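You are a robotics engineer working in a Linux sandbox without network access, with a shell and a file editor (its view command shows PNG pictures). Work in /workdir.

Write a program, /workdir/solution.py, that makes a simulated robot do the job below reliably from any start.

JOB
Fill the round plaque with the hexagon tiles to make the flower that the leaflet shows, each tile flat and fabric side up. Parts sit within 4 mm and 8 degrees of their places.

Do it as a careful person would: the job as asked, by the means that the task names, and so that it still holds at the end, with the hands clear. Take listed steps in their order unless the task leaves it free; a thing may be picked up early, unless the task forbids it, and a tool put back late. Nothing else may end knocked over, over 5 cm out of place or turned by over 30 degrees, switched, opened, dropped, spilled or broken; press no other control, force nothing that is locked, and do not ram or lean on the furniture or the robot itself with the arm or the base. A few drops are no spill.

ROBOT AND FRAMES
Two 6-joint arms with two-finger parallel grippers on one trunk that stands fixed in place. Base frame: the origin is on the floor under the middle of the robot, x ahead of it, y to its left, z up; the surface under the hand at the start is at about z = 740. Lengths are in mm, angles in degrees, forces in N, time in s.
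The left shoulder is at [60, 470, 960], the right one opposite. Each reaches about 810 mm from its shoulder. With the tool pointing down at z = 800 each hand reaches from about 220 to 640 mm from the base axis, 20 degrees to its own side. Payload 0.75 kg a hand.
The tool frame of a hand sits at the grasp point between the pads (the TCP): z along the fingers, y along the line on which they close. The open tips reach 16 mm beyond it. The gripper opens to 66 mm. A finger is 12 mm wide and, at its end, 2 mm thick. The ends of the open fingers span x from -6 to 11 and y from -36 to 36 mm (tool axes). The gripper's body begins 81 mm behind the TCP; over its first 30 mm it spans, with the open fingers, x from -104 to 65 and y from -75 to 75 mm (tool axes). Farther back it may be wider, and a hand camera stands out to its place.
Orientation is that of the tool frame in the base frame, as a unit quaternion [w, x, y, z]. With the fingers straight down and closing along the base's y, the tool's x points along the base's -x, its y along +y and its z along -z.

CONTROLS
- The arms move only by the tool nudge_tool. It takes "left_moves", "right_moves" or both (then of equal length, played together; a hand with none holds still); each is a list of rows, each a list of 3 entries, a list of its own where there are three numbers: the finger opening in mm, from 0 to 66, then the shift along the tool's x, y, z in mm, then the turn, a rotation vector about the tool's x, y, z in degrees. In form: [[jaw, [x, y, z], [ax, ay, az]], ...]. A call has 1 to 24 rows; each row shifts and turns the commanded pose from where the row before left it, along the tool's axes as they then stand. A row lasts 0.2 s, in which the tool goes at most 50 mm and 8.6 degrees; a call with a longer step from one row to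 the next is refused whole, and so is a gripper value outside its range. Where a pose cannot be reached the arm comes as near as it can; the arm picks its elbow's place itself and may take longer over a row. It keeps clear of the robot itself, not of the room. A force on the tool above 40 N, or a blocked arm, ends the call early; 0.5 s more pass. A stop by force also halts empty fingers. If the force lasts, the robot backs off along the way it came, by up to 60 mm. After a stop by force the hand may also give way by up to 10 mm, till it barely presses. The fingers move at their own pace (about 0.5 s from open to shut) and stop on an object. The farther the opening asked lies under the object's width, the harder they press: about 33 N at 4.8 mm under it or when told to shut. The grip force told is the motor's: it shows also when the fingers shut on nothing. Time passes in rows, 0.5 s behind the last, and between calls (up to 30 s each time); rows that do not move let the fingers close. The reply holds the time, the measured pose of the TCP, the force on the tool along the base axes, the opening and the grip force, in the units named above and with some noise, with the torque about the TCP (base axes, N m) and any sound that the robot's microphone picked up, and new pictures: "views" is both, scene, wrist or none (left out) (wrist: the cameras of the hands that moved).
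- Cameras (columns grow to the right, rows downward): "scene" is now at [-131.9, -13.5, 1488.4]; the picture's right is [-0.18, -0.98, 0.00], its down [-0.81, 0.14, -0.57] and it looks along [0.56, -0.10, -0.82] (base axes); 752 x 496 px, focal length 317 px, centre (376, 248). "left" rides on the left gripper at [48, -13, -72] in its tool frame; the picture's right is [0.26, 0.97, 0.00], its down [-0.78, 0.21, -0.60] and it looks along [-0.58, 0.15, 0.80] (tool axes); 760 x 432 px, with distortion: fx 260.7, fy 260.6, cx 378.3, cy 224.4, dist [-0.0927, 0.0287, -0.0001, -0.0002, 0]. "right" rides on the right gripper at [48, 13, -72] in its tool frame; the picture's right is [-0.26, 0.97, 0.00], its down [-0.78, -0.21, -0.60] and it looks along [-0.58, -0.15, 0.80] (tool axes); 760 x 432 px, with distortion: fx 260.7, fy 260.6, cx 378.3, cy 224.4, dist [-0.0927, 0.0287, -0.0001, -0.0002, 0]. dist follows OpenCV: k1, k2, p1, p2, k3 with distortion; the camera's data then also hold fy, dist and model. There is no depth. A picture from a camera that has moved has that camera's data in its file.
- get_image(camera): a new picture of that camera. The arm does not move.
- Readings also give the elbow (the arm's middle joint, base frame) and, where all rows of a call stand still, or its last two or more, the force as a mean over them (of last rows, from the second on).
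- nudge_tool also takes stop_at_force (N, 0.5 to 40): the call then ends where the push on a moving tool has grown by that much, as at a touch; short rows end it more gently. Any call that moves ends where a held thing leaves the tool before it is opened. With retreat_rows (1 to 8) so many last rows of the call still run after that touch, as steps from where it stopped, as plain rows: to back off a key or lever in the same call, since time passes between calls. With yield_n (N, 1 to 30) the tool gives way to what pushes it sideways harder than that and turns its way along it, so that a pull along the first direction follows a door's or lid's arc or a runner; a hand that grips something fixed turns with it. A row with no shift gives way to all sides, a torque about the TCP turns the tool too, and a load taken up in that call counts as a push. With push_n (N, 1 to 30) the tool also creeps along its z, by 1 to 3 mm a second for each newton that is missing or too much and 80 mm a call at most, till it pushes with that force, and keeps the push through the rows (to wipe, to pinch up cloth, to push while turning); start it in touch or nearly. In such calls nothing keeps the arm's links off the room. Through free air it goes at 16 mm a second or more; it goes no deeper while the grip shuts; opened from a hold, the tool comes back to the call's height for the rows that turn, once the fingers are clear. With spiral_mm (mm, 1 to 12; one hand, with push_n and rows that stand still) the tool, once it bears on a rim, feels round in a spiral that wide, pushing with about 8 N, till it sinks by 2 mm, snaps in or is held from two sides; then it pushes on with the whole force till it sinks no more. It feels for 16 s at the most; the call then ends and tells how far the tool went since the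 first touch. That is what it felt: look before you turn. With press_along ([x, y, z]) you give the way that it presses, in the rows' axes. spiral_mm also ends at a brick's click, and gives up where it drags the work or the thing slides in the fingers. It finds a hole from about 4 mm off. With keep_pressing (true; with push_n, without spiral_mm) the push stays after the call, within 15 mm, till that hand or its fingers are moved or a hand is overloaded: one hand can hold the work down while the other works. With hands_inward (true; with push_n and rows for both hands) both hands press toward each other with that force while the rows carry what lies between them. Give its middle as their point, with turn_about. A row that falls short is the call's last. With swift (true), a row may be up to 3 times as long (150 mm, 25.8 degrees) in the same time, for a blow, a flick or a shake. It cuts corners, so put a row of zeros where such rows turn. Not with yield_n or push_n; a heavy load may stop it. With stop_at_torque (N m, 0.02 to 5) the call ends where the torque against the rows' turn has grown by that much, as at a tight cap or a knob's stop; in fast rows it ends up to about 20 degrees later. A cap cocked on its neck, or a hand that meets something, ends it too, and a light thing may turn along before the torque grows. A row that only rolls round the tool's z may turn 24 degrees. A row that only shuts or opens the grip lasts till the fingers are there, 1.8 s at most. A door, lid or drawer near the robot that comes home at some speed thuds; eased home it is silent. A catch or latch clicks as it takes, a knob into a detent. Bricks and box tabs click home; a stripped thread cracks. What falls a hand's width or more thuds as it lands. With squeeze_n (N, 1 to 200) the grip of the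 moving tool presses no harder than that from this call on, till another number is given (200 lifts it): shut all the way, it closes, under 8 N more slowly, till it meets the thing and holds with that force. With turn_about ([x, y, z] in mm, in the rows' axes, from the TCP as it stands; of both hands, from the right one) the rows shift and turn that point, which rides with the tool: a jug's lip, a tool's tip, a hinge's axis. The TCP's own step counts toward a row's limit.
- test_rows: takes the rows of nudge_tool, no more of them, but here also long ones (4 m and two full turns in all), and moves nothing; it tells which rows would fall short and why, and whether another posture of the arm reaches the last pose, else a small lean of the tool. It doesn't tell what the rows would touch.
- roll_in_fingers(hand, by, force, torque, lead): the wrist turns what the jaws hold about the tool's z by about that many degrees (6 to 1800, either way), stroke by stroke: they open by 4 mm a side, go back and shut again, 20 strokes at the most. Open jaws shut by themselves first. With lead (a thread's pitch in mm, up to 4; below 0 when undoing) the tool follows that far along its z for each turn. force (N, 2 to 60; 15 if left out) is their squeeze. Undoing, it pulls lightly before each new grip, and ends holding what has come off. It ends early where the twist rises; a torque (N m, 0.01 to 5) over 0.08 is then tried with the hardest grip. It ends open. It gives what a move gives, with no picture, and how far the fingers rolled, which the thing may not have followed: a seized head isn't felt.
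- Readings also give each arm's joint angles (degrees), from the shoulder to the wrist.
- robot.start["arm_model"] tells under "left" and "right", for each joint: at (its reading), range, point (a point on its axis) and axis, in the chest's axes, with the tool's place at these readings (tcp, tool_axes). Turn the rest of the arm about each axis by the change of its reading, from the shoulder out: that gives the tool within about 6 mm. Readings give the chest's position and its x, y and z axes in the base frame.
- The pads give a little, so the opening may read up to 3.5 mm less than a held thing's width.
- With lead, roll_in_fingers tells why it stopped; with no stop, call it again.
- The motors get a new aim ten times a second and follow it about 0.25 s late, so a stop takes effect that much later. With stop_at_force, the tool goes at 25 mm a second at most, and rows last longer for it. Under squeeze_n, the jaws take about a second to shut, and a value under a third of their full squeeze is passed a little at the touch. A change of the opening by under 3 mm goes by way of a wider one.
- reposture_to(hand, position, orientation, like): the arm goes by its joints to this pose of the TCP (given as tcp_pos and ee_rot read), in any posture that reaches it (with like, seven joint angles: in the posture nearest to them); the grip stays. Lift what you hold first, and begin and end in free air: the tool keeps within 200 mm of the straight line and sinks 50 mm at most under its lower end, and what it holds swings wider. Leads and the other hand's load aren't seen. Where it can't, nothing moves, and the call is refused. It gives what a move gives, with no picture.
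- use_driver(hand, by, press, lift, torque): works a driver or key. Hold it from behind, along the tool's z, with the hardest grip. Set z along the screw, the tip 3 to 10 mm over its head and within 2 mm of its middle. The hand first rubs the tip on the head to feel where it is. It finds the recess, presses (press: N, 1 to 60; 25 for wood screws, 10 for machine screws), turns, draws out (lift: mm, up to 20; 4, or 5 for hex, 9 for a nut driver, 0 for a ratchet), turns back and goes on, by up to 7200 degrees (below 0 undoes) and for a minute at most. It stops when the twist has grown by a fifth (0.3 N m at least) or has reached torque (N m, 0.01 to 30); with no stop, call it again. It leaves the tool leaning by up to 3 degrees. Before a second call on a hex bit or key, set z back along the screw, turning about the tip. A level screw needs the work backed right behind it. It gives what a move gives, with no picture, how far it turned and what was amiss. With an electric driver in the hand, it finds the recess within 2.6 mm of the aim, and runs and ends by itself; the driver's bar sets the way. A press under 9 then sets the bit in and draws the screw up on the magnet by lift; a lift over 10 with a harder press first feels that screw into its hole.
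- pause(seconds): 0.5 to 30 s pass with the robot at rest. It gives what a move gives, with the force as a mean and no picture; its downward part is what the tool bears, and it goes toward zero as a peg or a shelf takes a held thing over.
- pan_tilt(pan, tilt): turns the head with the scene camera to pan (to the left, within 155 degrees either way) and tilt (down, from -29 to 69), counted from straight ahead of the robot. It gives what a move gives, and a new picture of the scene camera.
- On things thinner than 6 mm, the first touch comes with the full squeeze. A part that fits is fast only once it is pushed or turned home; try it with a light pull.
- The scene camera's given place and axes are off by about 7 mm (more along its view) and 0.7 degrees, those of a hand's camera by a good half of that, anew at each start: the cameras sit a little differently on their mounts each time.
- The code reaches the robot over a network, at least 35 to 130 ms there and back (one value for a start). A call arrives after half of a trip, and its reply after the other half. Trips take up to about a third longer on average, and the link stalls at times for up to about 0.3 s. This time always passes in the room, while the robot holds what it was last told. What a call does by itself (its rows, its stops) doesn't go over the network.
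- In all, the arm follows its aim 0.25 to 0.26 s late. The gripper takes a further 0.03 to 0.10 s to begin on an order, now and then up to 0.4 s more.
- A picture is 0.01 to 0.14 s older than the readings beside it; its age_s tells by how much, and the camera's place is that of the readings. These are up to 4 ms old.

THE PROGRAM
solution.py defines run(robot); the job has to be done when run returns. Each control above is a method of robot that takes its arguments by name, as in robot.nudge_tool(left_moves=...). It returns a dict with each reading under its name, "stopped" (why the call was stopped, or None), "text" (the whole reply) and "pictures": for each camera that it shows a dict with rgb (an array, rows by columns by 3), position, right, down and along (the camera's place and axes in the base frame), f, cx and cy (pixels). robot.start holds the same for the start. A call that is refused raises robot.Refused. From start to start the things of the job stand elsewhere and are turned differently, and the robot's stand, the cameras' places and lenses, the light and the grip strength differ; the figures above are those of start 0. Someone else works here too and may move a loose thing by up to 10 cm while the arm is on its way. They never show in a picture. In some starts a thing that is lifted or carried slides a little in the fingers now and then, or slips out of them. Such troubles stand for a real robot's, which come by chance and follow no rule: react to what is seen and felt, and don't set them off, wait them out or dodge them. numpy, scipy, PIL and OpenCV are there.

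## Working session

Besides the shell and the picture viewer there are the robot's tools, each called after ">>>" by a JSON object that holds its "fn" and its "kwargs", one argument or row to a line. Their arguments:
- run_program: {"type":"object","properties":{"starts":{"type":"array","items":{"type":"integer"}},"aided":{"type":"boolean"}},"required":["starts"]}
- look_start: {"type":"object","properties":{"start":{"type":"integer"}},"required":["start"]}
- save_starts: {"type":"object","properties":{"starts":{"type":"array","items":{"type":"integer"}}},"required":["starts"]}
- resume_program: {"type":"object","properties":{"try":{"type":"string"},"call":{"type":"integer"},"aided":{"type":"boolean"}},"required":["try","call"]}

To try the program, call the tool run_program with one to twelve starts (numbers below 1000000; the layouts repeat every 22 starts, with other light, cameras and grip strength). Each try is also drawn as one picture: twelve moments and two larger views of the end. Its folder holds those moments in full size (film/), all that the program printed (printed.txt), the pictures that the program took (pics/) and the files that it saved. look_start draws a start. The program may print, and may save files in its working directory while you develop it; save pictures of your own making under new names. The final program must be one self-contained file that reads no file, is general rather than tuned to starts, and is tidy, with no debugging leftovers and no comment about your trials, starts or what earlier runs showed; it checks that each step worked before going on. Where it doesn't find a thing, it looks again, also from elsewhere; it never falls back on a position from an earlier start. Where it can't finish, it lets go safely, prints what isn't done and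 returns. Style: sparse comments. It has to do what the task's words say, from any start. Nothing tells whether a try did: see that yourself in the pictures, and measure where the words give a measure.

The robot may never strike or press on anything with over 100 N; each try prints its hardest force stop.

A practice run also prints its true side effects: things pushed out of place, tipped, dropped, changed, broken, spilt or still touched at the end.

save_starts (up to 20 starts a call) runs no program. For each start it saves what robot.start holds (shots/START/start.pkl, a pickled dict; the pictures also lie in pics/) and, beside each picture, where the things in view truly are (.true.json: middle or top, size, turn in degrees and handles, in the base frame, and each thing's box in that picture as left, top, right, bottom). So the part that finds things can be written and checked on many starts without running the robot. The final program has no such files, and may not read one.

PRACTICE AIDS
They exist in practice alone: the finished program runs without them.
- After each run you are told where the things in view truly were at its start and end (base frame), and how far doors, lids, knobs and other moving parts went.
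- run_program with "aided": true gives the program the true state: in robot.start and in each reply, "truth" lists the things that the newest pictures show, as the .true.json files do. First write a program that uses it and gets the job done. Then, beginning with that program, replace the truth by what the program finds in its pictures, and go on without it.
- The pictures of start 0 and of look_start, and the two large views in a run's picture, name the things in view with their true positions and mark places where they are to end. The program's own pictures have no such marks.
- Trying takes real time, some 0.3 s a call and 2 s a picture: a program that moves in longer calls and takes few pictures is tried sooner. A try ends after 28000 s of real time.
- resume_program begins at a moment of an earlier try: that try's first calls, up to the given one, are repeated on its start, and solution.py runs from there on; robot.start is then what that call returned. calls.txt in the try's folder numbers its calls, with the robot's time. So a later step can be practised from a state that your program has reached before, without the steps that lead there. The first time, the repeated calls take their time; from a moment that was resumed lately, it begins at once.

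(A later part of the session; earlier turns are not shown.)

View /workdir/tmp/a.png

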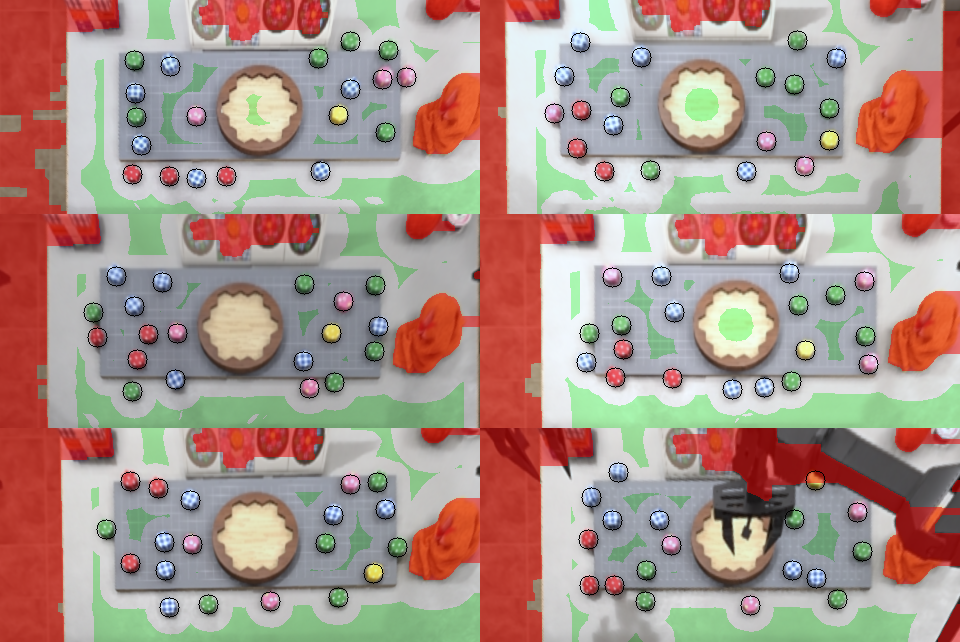

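```bash
cd /workdir && ls && cat mk.sh && cat p/1_geom.py && cat p/2_vision.py
```

```text
an1.py
an2.py
an3.py
an4.py
an5.py
an6.py
an7.py
final.py
mk.sh
p
pics
runs
shots
solution.py
src
start0
t1.py
t2.py
t3.py
t4.py
t5.py
t6.py
tmp
tools.py
v1.py
cat p/1_geom.py p/2_vision.py p/3_arm.py p/4_job.py > final.py
cat final.py p/dev.py $1 > solution.py
"""Fill the round plaque with hexagon tiles to make the flower that the leaflet shows.

Lengths are in mm and poses are 4 x 4 matrices. A tile's frame lies at its middle, with x toward a
corner and z out of the fabric side. The plaque's frame lies at its middle, level with its rim.
"""
from dataclasses import dataclass

import cv2
import numpy as np
from scipy.optimize import least_squares, linear_sum_assignment
from scipy.spatial.transform import Rotation

DEG = np.pi / 180
UP = np.array([0.0, 0.0, 1.0])

TABLE_Z, MAT_Z, RIM_Z = 740.0, 751.0, 775.0
PLAQUE_RADIUS, RECESS, PITCH, WALL = 128.0, 8.0, 45.0, 22.4
APOTHEM, CORNER, HALF, BEVEL = 22.0, 25.4, 9.0, 1.5


class Setback(Exception):
    """A step did not work, so the job has to look again before it goes on."""


# ---------------------------------------------------------------- geometry

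def about_z(angle):
    c, s = np.cos(angle), np.sin(angle)
    return np.array([[c, -s, 0], [s, c, 0], [0, 0, 1.0]])


def about_y(angle):
    c, s = np.cos(angle), np.sin(angle)
    return np.array([[c, 0, s], [0, 1.0, 0], [-s, 0, c]])


def toward(angle):
    return np.stack([np.cos(angle), np.sin(angle), np.zeros_like(angle)], -1)


def length(v):
    return np.linalg.norm(v, axis=-1)


def unit(v):
    return v / length(v)[..., None]


def wrap(angle, period=2 * np.pi):
    return (angle + period / 2) % period - period / 2


def pose(place=(0, 0, 0), axes=np.eye(3)):
    frame = np.eye(4)
    frame[:3, :3], frame[:3, 3] = axes, place
    return frame


def inverse(frame):
    return pose(-frame[:3, 3] @ frame[:3, :3], frame[:3, :3].T)


def carry(frame, points):
    return points @ frame[:3, :3].T + frame[:3, 3]


def shifted(frame, by):
    return pose(frame[:3, 3] + by, frame[:3, :3])


def from_twist(twist):
    return pose(twist[:3], cv2.Rodrigues(np.array(twist[3:], float))[0])


def to_twist(frame):
    return np.r_[frame[:3, 3], Rotation.from_matrix(frame[:3, :3]).as_rotvec()]


def yaw_of(frame):
    return np.arctan2(frame[1, 0] - frame[0, 1], frame[0, 0] + frame[1, 1])


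def tilt_of(frame):
    return np.arccos(np.clip(frame[2, 2], -1, 1))


def apart(a, b):
    return length(a[:2, 3] - b[:2, 3])


def leaning(heading, lean):
    """Tool axes with the fingers leaning outward along the heading and the hand camera on top."""
    return about_z(heading) @ about_y(-lean) @ np.diag([1.0, -1.0, -1.0])


# ---------------------------------------------------------------- the flower

SIDES = toward(np.arange(30, 390, 60) * DEG)
STEPS = (("green", 2.0, range(30, 390, 60)), ("blue", 3 ** 0.5, range(0, 360, 60)),
         ("red", 1.0, (30, 150, 270)), ("pink", 1.0, (90, 210, 330)), ("yellow", 0.0, (0,)))
CELL_COLOURS = [colour for colour, _, angles in STEPS for _ in angles]
CELLS = np.array([PITCH * ring * toward(angle * DEG) + (HALF - RECESS) * UP
                  for _, ring, angles in STEPS for angle in angles])
# For each side of each cell, the cell beyond it, or None at the wall of the recess.
BEYOND = [[next(iter(np.flatnonzero(length(CELLS - cell - PITCH * side) < 1)), None) for side in SIDES]
          for cell in CELLS]


@dataclass(eq=False)
class Tile:
    colour: str
    frame: np.ndarray


# ---------------------------------------------------------------- seeing

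# Range of hue (degrees) and least saturation.
COLOURS = {"green": (112, 170, 0.25), "blue": (-155, -98, 0.15), "red": (-9, 12, 0.42),
           "pink": (-50, -9, 0.22), "yellow": (60, 108, 0.36), "rim": (12, 46, 0.2)}
TILE_COLOURS = [step[0] for step in STEPS]


def chroma(rgb):
    red, green, blue = np.moveaxis(rgb, -1, 0)
    return (red - green + 1j * (green - blue)) / (np.maximum(np.maximum(red, green), blue) + 6)


def likeness(tint, colour):
    low, high, least = COLOURS[colour]
    hue = np.angle(tint, deg=True)
    return (np.clip(np.minimum(hue - low, high - hue) / 6 + 0.5, 0, 1)
            * np.clip((abs(tint) - least) / 0.08 + 0.5, 0, 1))


def colour_cast(rgb, before=None):
    """The camera's gains, judged by the grey table and mat."""
    cast = np.ones(3, np.float32) if before is None else before
    pixels = rgb[::4, ::4].reshape(-1, 3).astype(np.float32)
    pale = abs(chroma(pixels / cast)) < (0.2 if before is None else 0.1)
    grey = pixels[pale & (pixels.min(1) > 80) & (pixels.max(1) < 250)]
    if len(grey) < 0.1 * len(pixels):
        return cast
    return np.median(grey / grey.mean(1, keepdims=True), axis=0)


def prism(apothem, half):
    ring = toward(np.arange(6) * 60 * DEG) * apothem / np.cos(30 * DEG)
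    return np.vstack([ring + half * UP, ring - half * UP])


def ring_kernel(inner, outer, step):
    span = np.arange(-int(outer / step), int(outer / step) + 1) * step
    radius = np.hypot(span[:, None], span)
    kernel = ((radius >= inner) & (radius <= outer)).astype(np.float32)
    return kernel / kernel.sum()


class View:
    """A picture, the pose of its camera, and a mask of what the hand hides in it."""

    def __init__(self, picture, frame, cast):
        self.rgb = cv2.GaussianBlur(picture["rgb"].astype(np.float32) / cast, (0, 0), 0.6)
        self.frame, self.eye = frame, frame[:3, 3]
        self.focal = np.array([picture["f"], picture.get("fy", picture["f"])])
        self.centre = np.array([picture["cx"], picture["cy"]])
        self.bend = picture.get("dist", (0, 0))[:2]
        self.clear = np.ones(self.rgb.shape[:2], np.uint8)

    def project(self, points):
        local = (points - self.eye) @ self.frame[:3, :3]
        flat = np.clip(local[..., :2] / np.maximum(local[..., 2:], 1.0), -4, 4)
        square = flat[..., :1] ** 2 + flat[..., 1:] ** 2
        flat = flat * (1 + square * (self.bend[0] + square * self.bend[1]))
        return (flat * self.focal + self.centre).astype(np.float32)

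    def sample(self, points, clear=None):
        at = self.project(points)
        seen = cv2.remap(self.clear if clear is None else clear, at, None, cv2.INTER_NEAREST)
        return cv2.remap(self.rgb, at, None, cv2.INTER_LINEAR), seen > 0

    def without(self, bodies):
        """The mask of what is in sight when these convex bodies are in the way as well."""
        clear = self.clear.copy()
        for corners in bodies:
            cv2.fillConvexPoly(clear, cv2.convexHull(np.int32(self.project(corners).round())), 0)
        return clear

    def hide(self, bodies):
        self.clear[:] = 1
        self.clear = self.without(bodies)


class Plan:
    """A view laid out from above on a level plane."""

    def __init__(self, view, height, step=3.0, middle=(560, 0), half=(320, 720)):
        x, y = (np.arange(m - h, m + h, step) for m, h in zip(middle, half))
        self.points = np.stack(np.broadcast_arrays(x[:, None], y, height), -1)
        self.step = step
        self.rgb, self.seen = view.sample(self.points)
        self.tint = chroma(self.rgb)

    def share(self, colour, inner, outer):
        mask = np.float32(likeness(self.tint, colour) * self.seen)
        return cv2.filter2D(mask, -1, ring_kernel(inner, outer, self.step), borderType=cv2.BORDER_CONSTANT)

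    def index(self, places):
        steps = np.int32(((places[..., :2] - self.points[0, 0, :2]) / self.step).round())
        return tuple(np.clip(steps, 0, np.array(self.seen.shape) - 1).T)

    def near(self, place, radius):
        return length(self.points[..., :2] - place[:2]) < radius

    def peak(self, score):
        index = np.unravel_index(score.argmax(), score.shape)
        return self.points[index], score[index]

    def plaque(self):
        place, score = self.peak(self.share("rim", 110, 126) - self.share("rim", 138, 154))
        return place if score > 0.15 else None

    def spots(self, least=0.3):
        """Tile-sized patches of the tiles' colours as (strength, tile), the strongest first."""
        found = []
        for colour in TILE_COLOURS:
            score = self.share(colour, 0, 23) - 1.5 * self.share(colour, 38, 50)
            for _ in range(12):
                place, strength = self.peak(score)
                if strength < least:
                    break
                found.append((strength, Tile(colour, pose(place))))
                score[self.near(place, 38)] = 0
        return sorted(found, key=lambda spot: -spot[0])


def tile_edges():
    """Points along the edges of a tile's core, with their directions and the two faces that meet there."""
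    corners = prism(APOTHEM - BEVEL, HALF - BEVEL)
    rows = []
    for k in range(6):
        after = (k + 1) % 6
        for a, b, face, count in ((k, after, UP, 8), (k + 6, after + 6, -UP, 8), (k, k + 6, SIDES[k - 1], 2)):
            for part in (np.arange(count) + 0.7) / (count + 0.4):
                edge = corners[b] - corners[a]
                rows.append((corners[a] + part * edge, unit(edge), face, SIDES[k]))
    return np.moveaxis(np.array(rows), 1, 0)


TILE_EDGES = tile_edges()


def tile_outline(eye, covered=()):
    """The outline of a tile seen from the eye: points, their directions and their outward normals."""
    points, along, face, side = TILE_EDGES
    sight = eye - points
    keep = ((sight * face).sum(1) > BEVEL) != ((sight * side).sum(1) > BEVEL)
    for normal in covered:
        keep &= (face[:, 2] > 0.5) | ((side @ normal < 0.9) & (face @ normal < 0.9))
    points, along = points[keep], along[keep]
    out = unit(np.cross(sight[keep], along))
    out *= np.sign((out * points).sum(1))[:, None]
    return points + BEVEL * out, along, out


def plaque_edges():
    """Points along the rim's outer and inner edges, with the wall's normal and its top and foot."""
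    rows = [(*PLAQUE_RADIUS * toward(a), *toward(a), -1.5, MAT_Z - RIM_Z) for a in np.arange(0, 360, 3) * DEG]
    for cell, beyond in zip(CELLS, BEYOND):
        for side, other in zip(SIDES, beyond):
            if other is None:
                rows += [(*(cell + WALL * side + s * np.cross(UP, side)), *-side, 0, -RECESS) for s in range(-8, 9, 4)]
    return np.array(rows)


PLAQUE_EDGES = plaque_edges()


def plaque_outline(eye):
    points, normal = PLAQUE_EDGES[:, :3].copy(), PLAQUE_EDGES[:, 3:6]
    facing = ((eye - points) * normal).sum(1) > 0
    points[:, 2] = np.where(facing, PLAQUE_EDGES[:, 7], PLAQUE_EDGES[:, 6])
    along = np.cross(UP, normal)
    return points, along, unit(np.cross(along, eye - points))


def finger_section(opening, back, sign):
    """The corners of a finger's section that far behind its tip: top outer and inner, bottom inner and outer."""
    top, bottom, inner = 9.32 + 0.208 * back, -0.54 - 0.334 * back, opening / 2
    outer = inner + 1.91 + 0.411 * back
    return np.array([(x, sign * y, 16 - back)
                     for x, y in ((top, outer), (top, inner), (bottom, inner + 0.087 * back), (bottom, outer))])


def finger_outline(eye, opening):
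    rows = []
    for sign in (-1, 1):
        tip, root = finger_section(opening, 0, sign), finger_section(opening, 27, sign)
        middle = (tip + root).mean(0) / 2
        for a, b in ((tip[0], root[0]), (tip[2], root[2]), (tip[1], tip[2])):
            rows += [(a + part * (b - a), unit(b - a), middle) for part in np.linspace(0.2, 0.85, 7)]
    points, along, middle = np.moveaxis(np.array(rows), 1, 0)
    out = unit(np.cross(along, eye - points))
    return points, along, out * np.sign((out * (points - middle)).sum(1))[:, None]


def trace(view, frame, outline, colour, reach, clear=None):
    """Search across an outline, by reach pixels, for where its colour ends (None: where darkness ends).

    Gives the points in sight and for each the plane through the eye and the edge found, scaled so that
    distances from it are in pixels. The plane is zero where no edge shows.
    """
    points, along, out = outline
    world, along, out = carry(frame, points), along @ frame[:3, :3].T, out @ frame[:3, :3].T
    keep = view.sample(world[None], clear)[1][0] if len(points) else []
    if not np.any(keep):
        return np.zeros((0, 3)), np.zeros((0, 3))
    points, world, along, out = points[keep], world[keep], along[keep], out[keep]
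    pixel = 1 / np.maximum(length(view.project(world + out) - view.project(world)), 0.01)
    steps = np.arange(-reach - 3, reach + 3.1, 0.5)
    rgb, seen = view.sample(world[:, None] + (out * pixel[:, None])[:, None] * steps[:, None], clear)

    def window(values, shift):
        return values[:, 6 + shift:len(steps) - 6 + shift]

    slope = length(window(rgb, 2) - window(rgb, -2))
    if colour is None:
        level = rgb.sum(-1)
        drop = 1 - window(level, -4) / (window(level, 4) + 1)
    else:
        inside = likeness(chroma(rgb), colour)
        drop = sum(window(inside, -k) - window(inside, k) for k in (3, 4, 5, 6)) / 4
    usable = window(seen, -5) & window(seen, 0) & window(seen, 5)
    score = np.clip(drop, 0, 1) ** 2 * np.sqrt(slope) * usable
    best, rows, offsets = score.argmax(1), np.arange(len(points)), steps[6:-6]
    weight = slope ** 4 * (abs(offsets - offsets[best, None]) <= 1.5) + 1e-9
    shift = weight @ offsets / weight.sum(1)
    planes = unit(np.cross(world + out * (shift * pixel)[:, None] - view.eye, along)) / pixel[:, None]
    found = score[rows, best] > 0.4
    keep = found | usable[:, len(offsets) // 2]
    return points[keep], (planes * found[:, None])[keep]


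@dataclass
class Fit:
    frame: np.ndarray
    hits: float
    share: float
    weight: np.ndarray


def fit(view, frame, edges, spread, reaches, prior=None):
    """Move a frame until its outline lies on the edges that edges(frame, reach) finds.

    spread tells how far (mm, degrees) the frame may be from the prior along and about its own axes.
    """
    back = inverse(frame if prior is None else prior)
    firmness = np.diag((np.array(spread) * [1, 1, 1, DEG, DEG, DEG]) ** -2.0)
    for reach in reaches:
        points, planes = edges(frame, reach)
        for scale in reach * np.array([0.6, 0.3, 0.2]):
            miss = ((carry(frame, points) - view.eye) * planes).sum(1)
            local = planes @ frame[:3, :3]
            slopes = np.hstack([local, np.cross(points, local)])
            weighted = slopes.T / (1 + (miss / scale) ** 2) / (0.3 * reach) ** 2
            weight = weighted @ slopes
            step = np.linalg.solve(weight + firmness, weighted @ miss + firmness @ to_twist(back @ frame))
            frame = frame @ from_twist(-step)
    miss = ((carry(frame, points) - view.eye) * planes).sum(1)
    hits = (np.exp(-miss ** 2) * planes.any(1)).sum()
    return Fit(frame, hits, hits / max(len(points), 1), weight)


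def fit_tile(view, tile, spread, reaches, covered=(), prior=None):
    def edges(frame, reach):
        return trace(view, frame, tile_outline(carry(inverse(frame), view.eye), covered), tile.colour, reach)

    return fit(view, tile.frame, edges, spread, reaches, prior)


def locate(view, spot, heights):
    """The best fit to the tile that makes this spot of colour, lying level or tilted."""
    sight = spot.frame[:3, 3] - view.eye
    places = [view.eye + sight * (height - view.eye[2]) / sight[2] for height in heights]

    def best(tilts, turns, spread):
        starts = [from_twist(np.r_[place, tilt]) @ pose(axes=about_z(turn * DEG))
                  for place in places for tilt in tilts for turn in turns]
        return max((fit_tile(view, Tile(spot.colour, start), spread, (14, 8, 4, 2, 2)) for start in starts),
                   key=lambda found: found.share * min(found.hits, 15))

    level = best([np.zeros(3)], (0, 20, 40), (10, 10, 8, 0.5, 0.5, 15))
    if level.share > 0.8:
        return level
    tilted = best(18 * DEG * SIDES, (0, 30), (10, 10, 8, 10, 10, 15))
    return tilted if tilted.share > level.share + 0.1 else level


def covered_sides(cell, laid):
    return [side for side, other in zip(SIDES, BEYOND[cell]) if other is None or other in laid]


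def fit_plaque(view, frame, laid, spread, reaches):
    """Fit the rim together with the tiles that lie in it (cell: pose in the plaque's frame)."""
    def edges(frame, reach):
        eye = carry(inverse(frame), view.eye)
        clear = view.without(carry(frame @ seat, prism(APOTHEM + 1, HALF)) for seat in laid.values())
        parts = [trace(view, frame, plaque_outline(eye), "rim", reach, clear)]
        for cell, seat in laid.items():
            outline = tile_outline(carry(inverse(seat), eye), covered_sides(cell, laid))
            points, planes = trace(view, frame @ seat, [part[::2] for part in outline], CELL_COLOURS[cell], reach)
            parts.append((carry(seat, points), 0.7 * planes))
        return [np.vstack(part) for part in zip(*parts)]

    return fit(view, frame, edges, spread, reaches)


def fit_fingers(view, tool, opening):
    def edges(frame, reach):
        return trace(view, frame, finger_outline(carry(inverse(frame), view.eye), opening), None, reach, clear)

    clear = np.ones_like(view.clear)
    return fit(view, tool, edges, (4, 4, 5, 0.4, 0.4, 0.4), (30, 25, 15, 8, 4, 2, 2))


def finger_bodies(tool, opening, margin=0.7):
    """The fingers as short convex pieces, grown by the margin."""
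    grow = margin * np.vstack([np.eye(3), -np.eye(3)])[:, None]
    for sign in (-1, 1):
        for back in range(0, 75, 15):
            corners = np.vstack([finger_section(opening, back + more, sign) for more in (0, 15)])
            yield carry(tool, (corners + grow).reshape(-1, 3))
```

```bash
cd /workdir && cat p/3_arm.py && cat p/dev.py && cat tools.py
```

```text
# ---------------------------------------------------------------- the arms

UPPER_ARM, FOREARM, HAND = np.array([59.55, 0.0, 300.0]), 300.0, 199.75
OPEN = 66.0
FINGERTIP = np.array([-0.54, 0.0, 16.0])  # the corner that is lowest when the tool leans
TRAVEL_Z, SWING_RADIUS = 835.0, 620.0


def tool_at(fingertip, heading, lean=35):
    return pose(fingertip, leaning(heading, lean * DEG)) @ pose(-FINGERTIP)


class Arm:
    """One arm with its hand and camera. Poses are true ones: the readings' errors are taken out."""

    def __init__(self, robot, side):
        self.robot, self.side = robot, side
        self.inward = 1 if side == "right" else -1
        self.shoulder = np.array([60.0, -470.0 * self.inward, 960.0])
        self.signs = np.array([self.inward, 1, 1, self.inward, 1, self.inward])
        right = unit(np.array([-0.2557 * self.inward, 0.9667, 0]))
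        down = unit(np.cross([-0.5767, -0.1527 * self.inward, 0.8025], right))
        self.mount = pose((48.4, 12.8 * self.inward, -72.4), np.c_[right, down, np.cross(right, down)])
        self.offsets = np.zeros(6)
        self.trim = np.zeros((3, 6))
        self.cast = None
        self.command = None
        self.parked = False
        self.held = None
        self.jaw = OPEN
        self.read(robot.start)

    def chain(self, joints):
        """The tool's pose at these joint angles, and how it moves with each of them."""
        upper = about_z(joints[0]) @ about_y(joints[1])
        fore = upper @ about_y(joints[2])
        hand = fore @ about_z(joints[3]) @ about_y(joints[4])
        elbow = self.shoulder + upper @ UPPER_ARM
        wrist = elbow + fore[:, 2] * FOREARM
        place = wrist + hand[:, 2] * HAND
        axes = np.array([UP, upper[:, 1], upper[:, 1], fore[:, 2], hand[:, 1], hand[:, 2]])
        levers = place - np.array([self.shoulder, self.shoulder, elbow, wrist, wrist, wrist])
        return pose(place, hand @ about_z(joints[5])), np.hstack([np.cross(axes, levers), axes]).T

    def forward(self, joints):
        return self.chain(joints)[0]

    def solve(self, tool, spare=0.0):
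        """The joint readings that put the tool at this pose with so many degrees to spare, or None."""
        wrist = tool[:3, 3] - tool[:3, 2] * HAND - self.shoulder
        upper, kink = length(UPPER_ARM), np.arctan2(UPPER_ARM[0], UPPER_ARM[2])
        bend = np.arccos(np.clip((wrist @ wrist - upper ** 2 - FOREARM ** 2) / (2 * upper * FOREARM), -1, 1))
        swing = np.arctan2(wrist[1], wrist[0])
        pitch = (np.arctan2(length(wrist[:2]), wrist[2]) - kink
                 - np.arctan2(FOREARM * np.sin(bend), upper + FOREARM * np.cos(bend)))
        hand = (about_z(swing) @ about_y(pitch + bend + kink)).T @ tool[:3, :3]
        joints = wrap(np.array([swing, pitch, bend + kink, np.arctan2(hand[1, 2], hand[0, 2]), tilt_of(hand),
                                np.arctan2(hand[2, 1], -hand[2, 0])]) - self.offsets)
        angles = joints * self.signs / DEG
        low, high = np.array([-90, -60, 13.5, -40, 4, -40]), np.array([110, 69, 170, 174, 120, 174])
        return joints if np.all((angles > low + spare) & (angles < high - spare)) else None

    def bearing(self, place):
        return np.arctan2(place[1] - self.shoulder[1], place[0] - self.shoulder[0])

    def reach(self, place):
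        return length(place[..., :2] - self.shoulder[:2])

    def read(self, reply):
        """Take in a reply. The tool's reading is finer than the joints', so it refines them."""
        joints = np.array(reply[self.side + "_joint angles"])[[0, 1, 3, 4, 5, 6]] * self.signs * DEG
        tool, slopes = self.chain(joints)
        turn = Rotation.from_quat(np.roll(reply[self.side + "_ee_rot"], -1)) * Rotation.from_matrix(tool[:3, :3].T)
        miss = np.r_[reply[self.side + "_tcp_pos"] - tool[:3, 3], turn.as_rotvec()]
        weighted = slopes.T / np.repeat([0.12, 0.1 * DEG], 3) ** 2
        self.joints = joints + np.linalg.solve(weighted @ slopes + np.eye(6) / (0.04 * DEG) ** 2, weighted @ miss)
        self.opening = reply[self.side + "_gripper_width"]
        if reply.get("stopped") or any("out of reach" in key for key in reply):
            self.command = None
            raise Setback(f"the {self.side} arm was stopped ({reply.get('stopped') or 'out of reach'})")

    @property
    def tool(self):
        return self.forward(self.joints + self.offsets)

    def nudge(self, rows, **options):
        reply = self.robot.nudge_tool(**{self.side + "_moves": rows}, **options)
        self.read(reply)
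        return reply

    def look(self):
        reply = self.nudge([[self.jaw, [0, 0, 0], [0, 0, 0]]], views="wrist")
        picture = reply["pictures"][self.side]
        self.cast = colour_cast(picture["rgb"], self.cast)
        view = View(picture, self.tool @ self.mount, self.cast)
        view.hide(finger_bodies(self.tool, self.opening))
        return view

    def aim(self, joints, way):
        """The command that brings the joints here, moving that way, against their sag and friction."""
        tool = self.forward(joints)
        out = self.reach(tool[:3, 3] - tool[:3, 2] * HAND)
        sag = np.array([0, 0.0025 * out, 0.5, 0, 0, 0])
        friction = np.array([0.17, 0.2 + 0.0014 * out, 0.42, 0.12, 0.22, 0.1])
        return joints + (way * friction - sag) * DEG + self.trim[way, range(6)]

    def repose(self, joints):
        command = self.forward(joints)
        quaternion = np.roll(Rotation.from_matrix(command[:3, :3]).as_quat(), 1)
        reply = self.robot.reposture_to(hand=self.side, position=command[:3, 3].tolist(), orientation=quaternion.tolist(),
                                        like=np.insert(joints * self.signs / DEG, 2, 0).tolist())
        self.command = command
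        self.read(reply)

    def play(self, commands):
        if self.command is None:
            self.repose(self.aim(self.joints, np.zeros(6, int)))
        rows = []
        for command in commands:
            start, twist = self.command, to_twist(inverse(self.command) @ command)
            count = int(max(length(twist[:3]) / 49, length(twist[3:]) / (8.4 * DEG))) + 1
            for part in np.arange(1, count + 1) / count:
                step = to_twist(inverse(self.command) @ start @ from_twist(twist * part))
                shift, turn = step[:3].round(1), (step[3:] / DEG).round(2)
                rows.append([self.jaw, shift.tolist(), turn.tolist()])
                self.command = self.command @ from_twist(np.r_[shift, turn * DEG])
        for first in range(0, len(rows), 24):
            self.nudge(rows[first:first + 24])

    def between(self, start, end, part):
        """A pose on the way from start to end that swings about the shoulder."""
        bearings = [self.bearing(frame[:3, 3]) for frame in (start, end)]
        first, last = (inverse(pose(self.shoulder, about_z(b))) @ frame for b, frame in zip(bearings, (start, end)))
        bearing = bearings[0] + part * (bearings[1] - bearings[0])
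        return pose(self.shoulder, about_z(bearing)) @ first @ from_twist(part * to_twist(inverse(first) @ last))

    def move(self, *stops, stride=30.0):
        """Go through these poses, by at most the stride in each row."""
        commands, tool, before = [], self.tool, self.joints
        for stop in stops:
            twist = to_twist(inverse(tool) @ stop)
            count = int(np.ceil(max(length(twist[:3]) / stride, length(twist[3:]) / (6.5 * DEG)) - 1e-6))
            for k in range(count):
                joints = self.solve(self.between(tool, stop, (k + 1) / count), -0.5)
                if joints is None:
                    raise Setback(f"the {self.side} arm cannot reach")
                commands.append(self.forward(self.aim(joints, np.sign(joints - before).astype(int))))
                before = joints
            tool = stop
        self.parked = False
        self.play(commands + commands[-1:])

    def travel(self, goal):
        """Rise, swing round drawn in clear of the leaflet, and come to the goal."""
        def drawn_in(tool, height):
            place = tool[:3, 3]
            return shifted(tool, max(height - place[2], 0) * UP
                           - max(self.reach(place) - SWING_RADIUS, 0) * toward(self.bearing(place)))

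        tool = self.tool
        raised = shifted(tool, max(TRAVEL_Z - 10 - tool[2, 3], 0) * UP)
        over = shifted(goal, max(TRAVEL_Z - 10 - goal[2, 3], 0) * UP)
        swing = [drawn_in(tool, TRAVEL_Z), drawn_in(goal, np.clip(tool[2, 3], TRAVEL_Z, 890))]
        self.move(raised, *(swing if apart(tool, goal) > 100 else ()), over, goal)

    def step(self, goal):
        """One short, exact move in free air. What it misses by teaches the joints' friction."""
        joints = self.solve(goal, -0.5)
        if joints is None:
            raise Setback(f"the {self.side} arm cannot reach")
        way = (np.sign(joints - self.joints) * (abs(joints - self.joints) > 0.015 * DEG)).astype(int)
        self.repose(self.aim(joints, way))
        self.trim[way, range(6)] += 0.25 * abs(way) * np.clip(joints - self.joints, -0.2 * DEG, 0.2 * DEG)
        self.trim = np.clip(self.trim, -0.5 * DEG, 0.5 * DEG)

    def settle(self, goal, within, height):
        for _ in range(6):
            miss = carry(goal, FINGERTIP) - carry(self.tool, FINGERTIP)
            if length(miss[:2]) < within and abs(miss[2]) < height:
                return
            self.step(goal)

    def set_jaw(self, jaw):
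        self.jaw = jaw
        self.play([self.forward(self.aim(self.joints, np.zeros(6, int)))] * 3)

    def park(self):
        if self.parked:
            return
        bearing = -25 * DEG * self.inward
        goal = pose(self.shoulder + 400 * toward(bearing) + 30 * UP, leaning(bearing + 40 * DEG * self.inward, 35 * DEG))
        if self.command is None:
            self.repose(self.solve(goal))
        else:
            self.move(shifted(self.tool, max(TRAVEL_Z - self.tool[2, 3], 0) * UP),
                      pose(self.shoulder + 450 * toward(self.bearing(self.tool[:3, 3])) - 20 * UP,
                           leaning(self.bearing(self.tool[:3, 3]) + 40 * DEG * self.inward, 35 * DEG)), goal, stride=40)
        self.parked = True




import pickle as _pk, time as _tm
np.set_printoptions(precision=2,suppress=True,linewidth=220)
_LOG=[]
_DBG=open('dbg.txt','w')
def dbg(*a): print(len(_LOG)-1,*[round(float(x),2) if isinstance(x,(float,np.floating)) else x for x in a],file=_DBG,flush=True)
def tw(T): return to_twist(T)/[1,1,1,DEG,DEG,DEG]
class _Log:
    def __init__(s,robot):
        s.r=robot; s.start=robot.start; s.Refused=robot.Refused; s.add('start',{},robot.start)
    def add(s,n,k,r):
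        _LOG.append((n,k,r if isinstance(r,str) else dict(r,pictures={c:dict(p,rgb=cv2.imencode('.png',p['rgb'],[cv2.IMWRITE_PNG_COMPRESSION,1])[1] if n=='start' else None) for c,p in r.get('pictures',{}).items()})))
    def __getattr__(s,n):
        def f(**k):
            try: r=getattr(s.r,n)(**k)
            except s.Refused as e:
                s.add(n,k,str(e)); dbg('REFUSED',n,e); raise
            s.add(n,k,r); return r
        return f
def F(v,n=1): return '['+' '.join(f'{x:.{n}f}' for x in np.ravel(v))+']'
def P(T): return F(T[:3,3])+f' y{wrap(yaw_of(T),60*DEG)/DEG:.1f} t{tilt_of(T)/DEG:.1f}'
def _hook(cls,name,before=None,after=None):
    old=getattr(cls,name) if cls else globals()[name]
    def new(*a,**k):
        if before: before(*a,**k)
        try: r=old(*a,**k)
        except Setback as e:
            if not hasattr(e,'seen'): e.seen=1; dbg('SETBACK',name,e,_FIT[0] and f'{_FIT[0].hits:.0f} {_FIT[0].share:.2f}')
            raise
        if after: after(r,*a,**k)
        return r
    if cls: setattr(cls,name,new)
    else: globals()[name]=new
_FIT=[None]
def _q(): return f'h{_FIT[0].hits:.0f} s{_FIT[0].share:.2f}'
_hook(None,'fit',None,lambda r,*a,**k:_FIT.__setitem__(0,r))
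for _n in ('move','step'): _hook(Arm,_n,None,lambda r,s,*a,n=_n,**k:dbg('    ',s.side[0],n,_LOG[-1][2].get('time_s'),F(carry(a[-1],FINGERTIP)),'err',F(carry(s.tool,FINGERTIP)-carry(a[-1],FINGERTIP)),'F',_LOG[-1][2].get(s.side+'_wrist_force'),s.opening))
for _n in ('look','set_jaw'): _hook(Arm,_n)
_hook(None,'locate',None,lambda r,v,t,h:dbg('   locate',t.colour,P(r.frame),f'h{r.hits:.0f} s{r.share:.2f}'))
_hook(Table,'survey',None,lambda r,s,v:dbg('SURVEY',len(s.loose),*[t.colour[0]+F(t.frame[:2,3],0) for t in s.loose]))
_hook(Table,'find_plaque',None,lambda r,s,v:dbg('  plaque',P(s.plaque),_q(),*[('off '+P(pose(-CELLS[_CELL[0]])@inverse(s.plaque)@a.tool@a.held.frame)) for a in _JOB[0].arms if a.held]))
_hook(Table,'check_cell',None,lambda r,s,v,c:dbg('   cell',c,r,P(pose(-CELLS[c])@inverse(s.plaque)@_FIT[0].frame),_q()))
_JOB=[None];_CELL=[0]
_hook(Job,'calibrate',lambda s:_JOB.__setitem__(0,s),lambda r,s:dbg('CAL',P(s.table.plaque),*[F(a.offsets/DEG) for a in s.arms],F(s.scene_shift)))
_hook(Job,'pick',lambda s,a,t,c:dbg('PICK',a.side,t.colour,P(t.frame),c))
_hook(Job,'follow',None,lambda r,s,a,t:dbg('  follow',P(t.frame),_q()))
_hook(Job,'check_held',None,lambda r,s,a:dbg('  held',F(tw(tool_at((0,0,0),0.,35)@a.held.frame@pose(axes=about_z(-(yaw_of(tool_at((0,0,0),0.,35)@a.held.frame)/60/DEG).round()*60*DEG)))),_q(),a.opening))
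_hook(Job,'lay',lambda s,a,c:(_CELL.__setitem__(0,c),dbg('LAY',a.side,c,CELL_COLOURS[c])),lambda r,s,a,c:dbg('LAID',c,P(pose(-CELLS[c])@s.table.laid[c]),_q()))
_hook(Job,'set_down',None,lambda r,s,a,*b,**k:dbg('SETDOWN',a.side,P(r.frame)))
_hook(Job,'pull_needed',None,lambda r,*a:dbg('PULL',r))
for _n in ('deliver','bring_near','next_task'): _hook(Job,_n)
for _n in ('inspect','recover'): _hook(Job,_n,lambda *a,n=_n:dbg(n.upper()))
_run=run
def run(robot):
    try: _run(_Log(robot))
    finally: _pk.dump(_LOG,open('log.pkl','wb'))
import pickle,cv2,numpy as np,json
def load(s): return pickle.load(open(f'/workdir/shots/{s}/start.pkl','rb'))
def save(n,rgb): cv2.imwrite(f'/workdir/tmp/{n}.png',np.ascontiguousarray(rgb[...,::-1]))
def grid(ims,c):
    while len(ims)%c: ims.append(np.zeros_like(ims[0]))
    return np.vstack([np.hstack(ims[i:i+c]) for i in range(0,len(ims),c)])
def proj(p,P):
    P=np.asarray(P,float)-p['position']
    x,y,z=P@p['right'],P@p['down'],P@p['along']
    x=x/z;y=y/z
    if 'dist' in p:
        k1,k2,p1,p2,k3=p['dist'];r=x*x+y*y;g=1+k1*r+k2*r*r+k3*r**3
        x,y=x*g+2*p1*x*y+p2*(r+2*x*x),y*g+p1*(r+2*y*y)+2*p2*x*y
    return np.stack([p['f']*x+p['cx'],p.get('fy',p['f'])*y+p['cy']],-1)
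def top(p,z,x0,x1,y0,y1,s):
    X,Y=np.meshgrid(np.arange(x1,x0,-s),np.arange(y1,y0,-s),indexing='ij')
    uv=proj(p,np.stack([X,Y,X*0+z],-1)).astype(np.float32)
    return cv2.remap(p['rgb'],uv[...,0],uv[...,1],cv2.INTER_CUBIC)
def runlog(n):
    import glob
    return pickle.load(open(glob.glob(f'/workdir/runs/{n:03d}_*/log.pkl')[0],'rb'))
def rl(name): return pickle.load(open(f'/workdir/runs/{name}/log.pkl','rb'))
def rl2(name):
    import glob,os
    L=pickle.load(open(f'/workdir/runs/{name}/log.pkl','rb'))
    fs={c:sorted(glob.glob(f'/workdir/runs/{name}/pics/*_{c}.png'),key=lambda f:int(os.path.basename(f).split('_')[0])) for c in ('left','right','scene')}
    for l in L:
        if isinstance(l[2],str): continue
        for c,p in l[2]['pictures'].items(): p['file']=fs[c].pop(0) if fs[c] else None
    return L
def img(p): return cv2.imread(p['file'])[...,::-1].copy()
```

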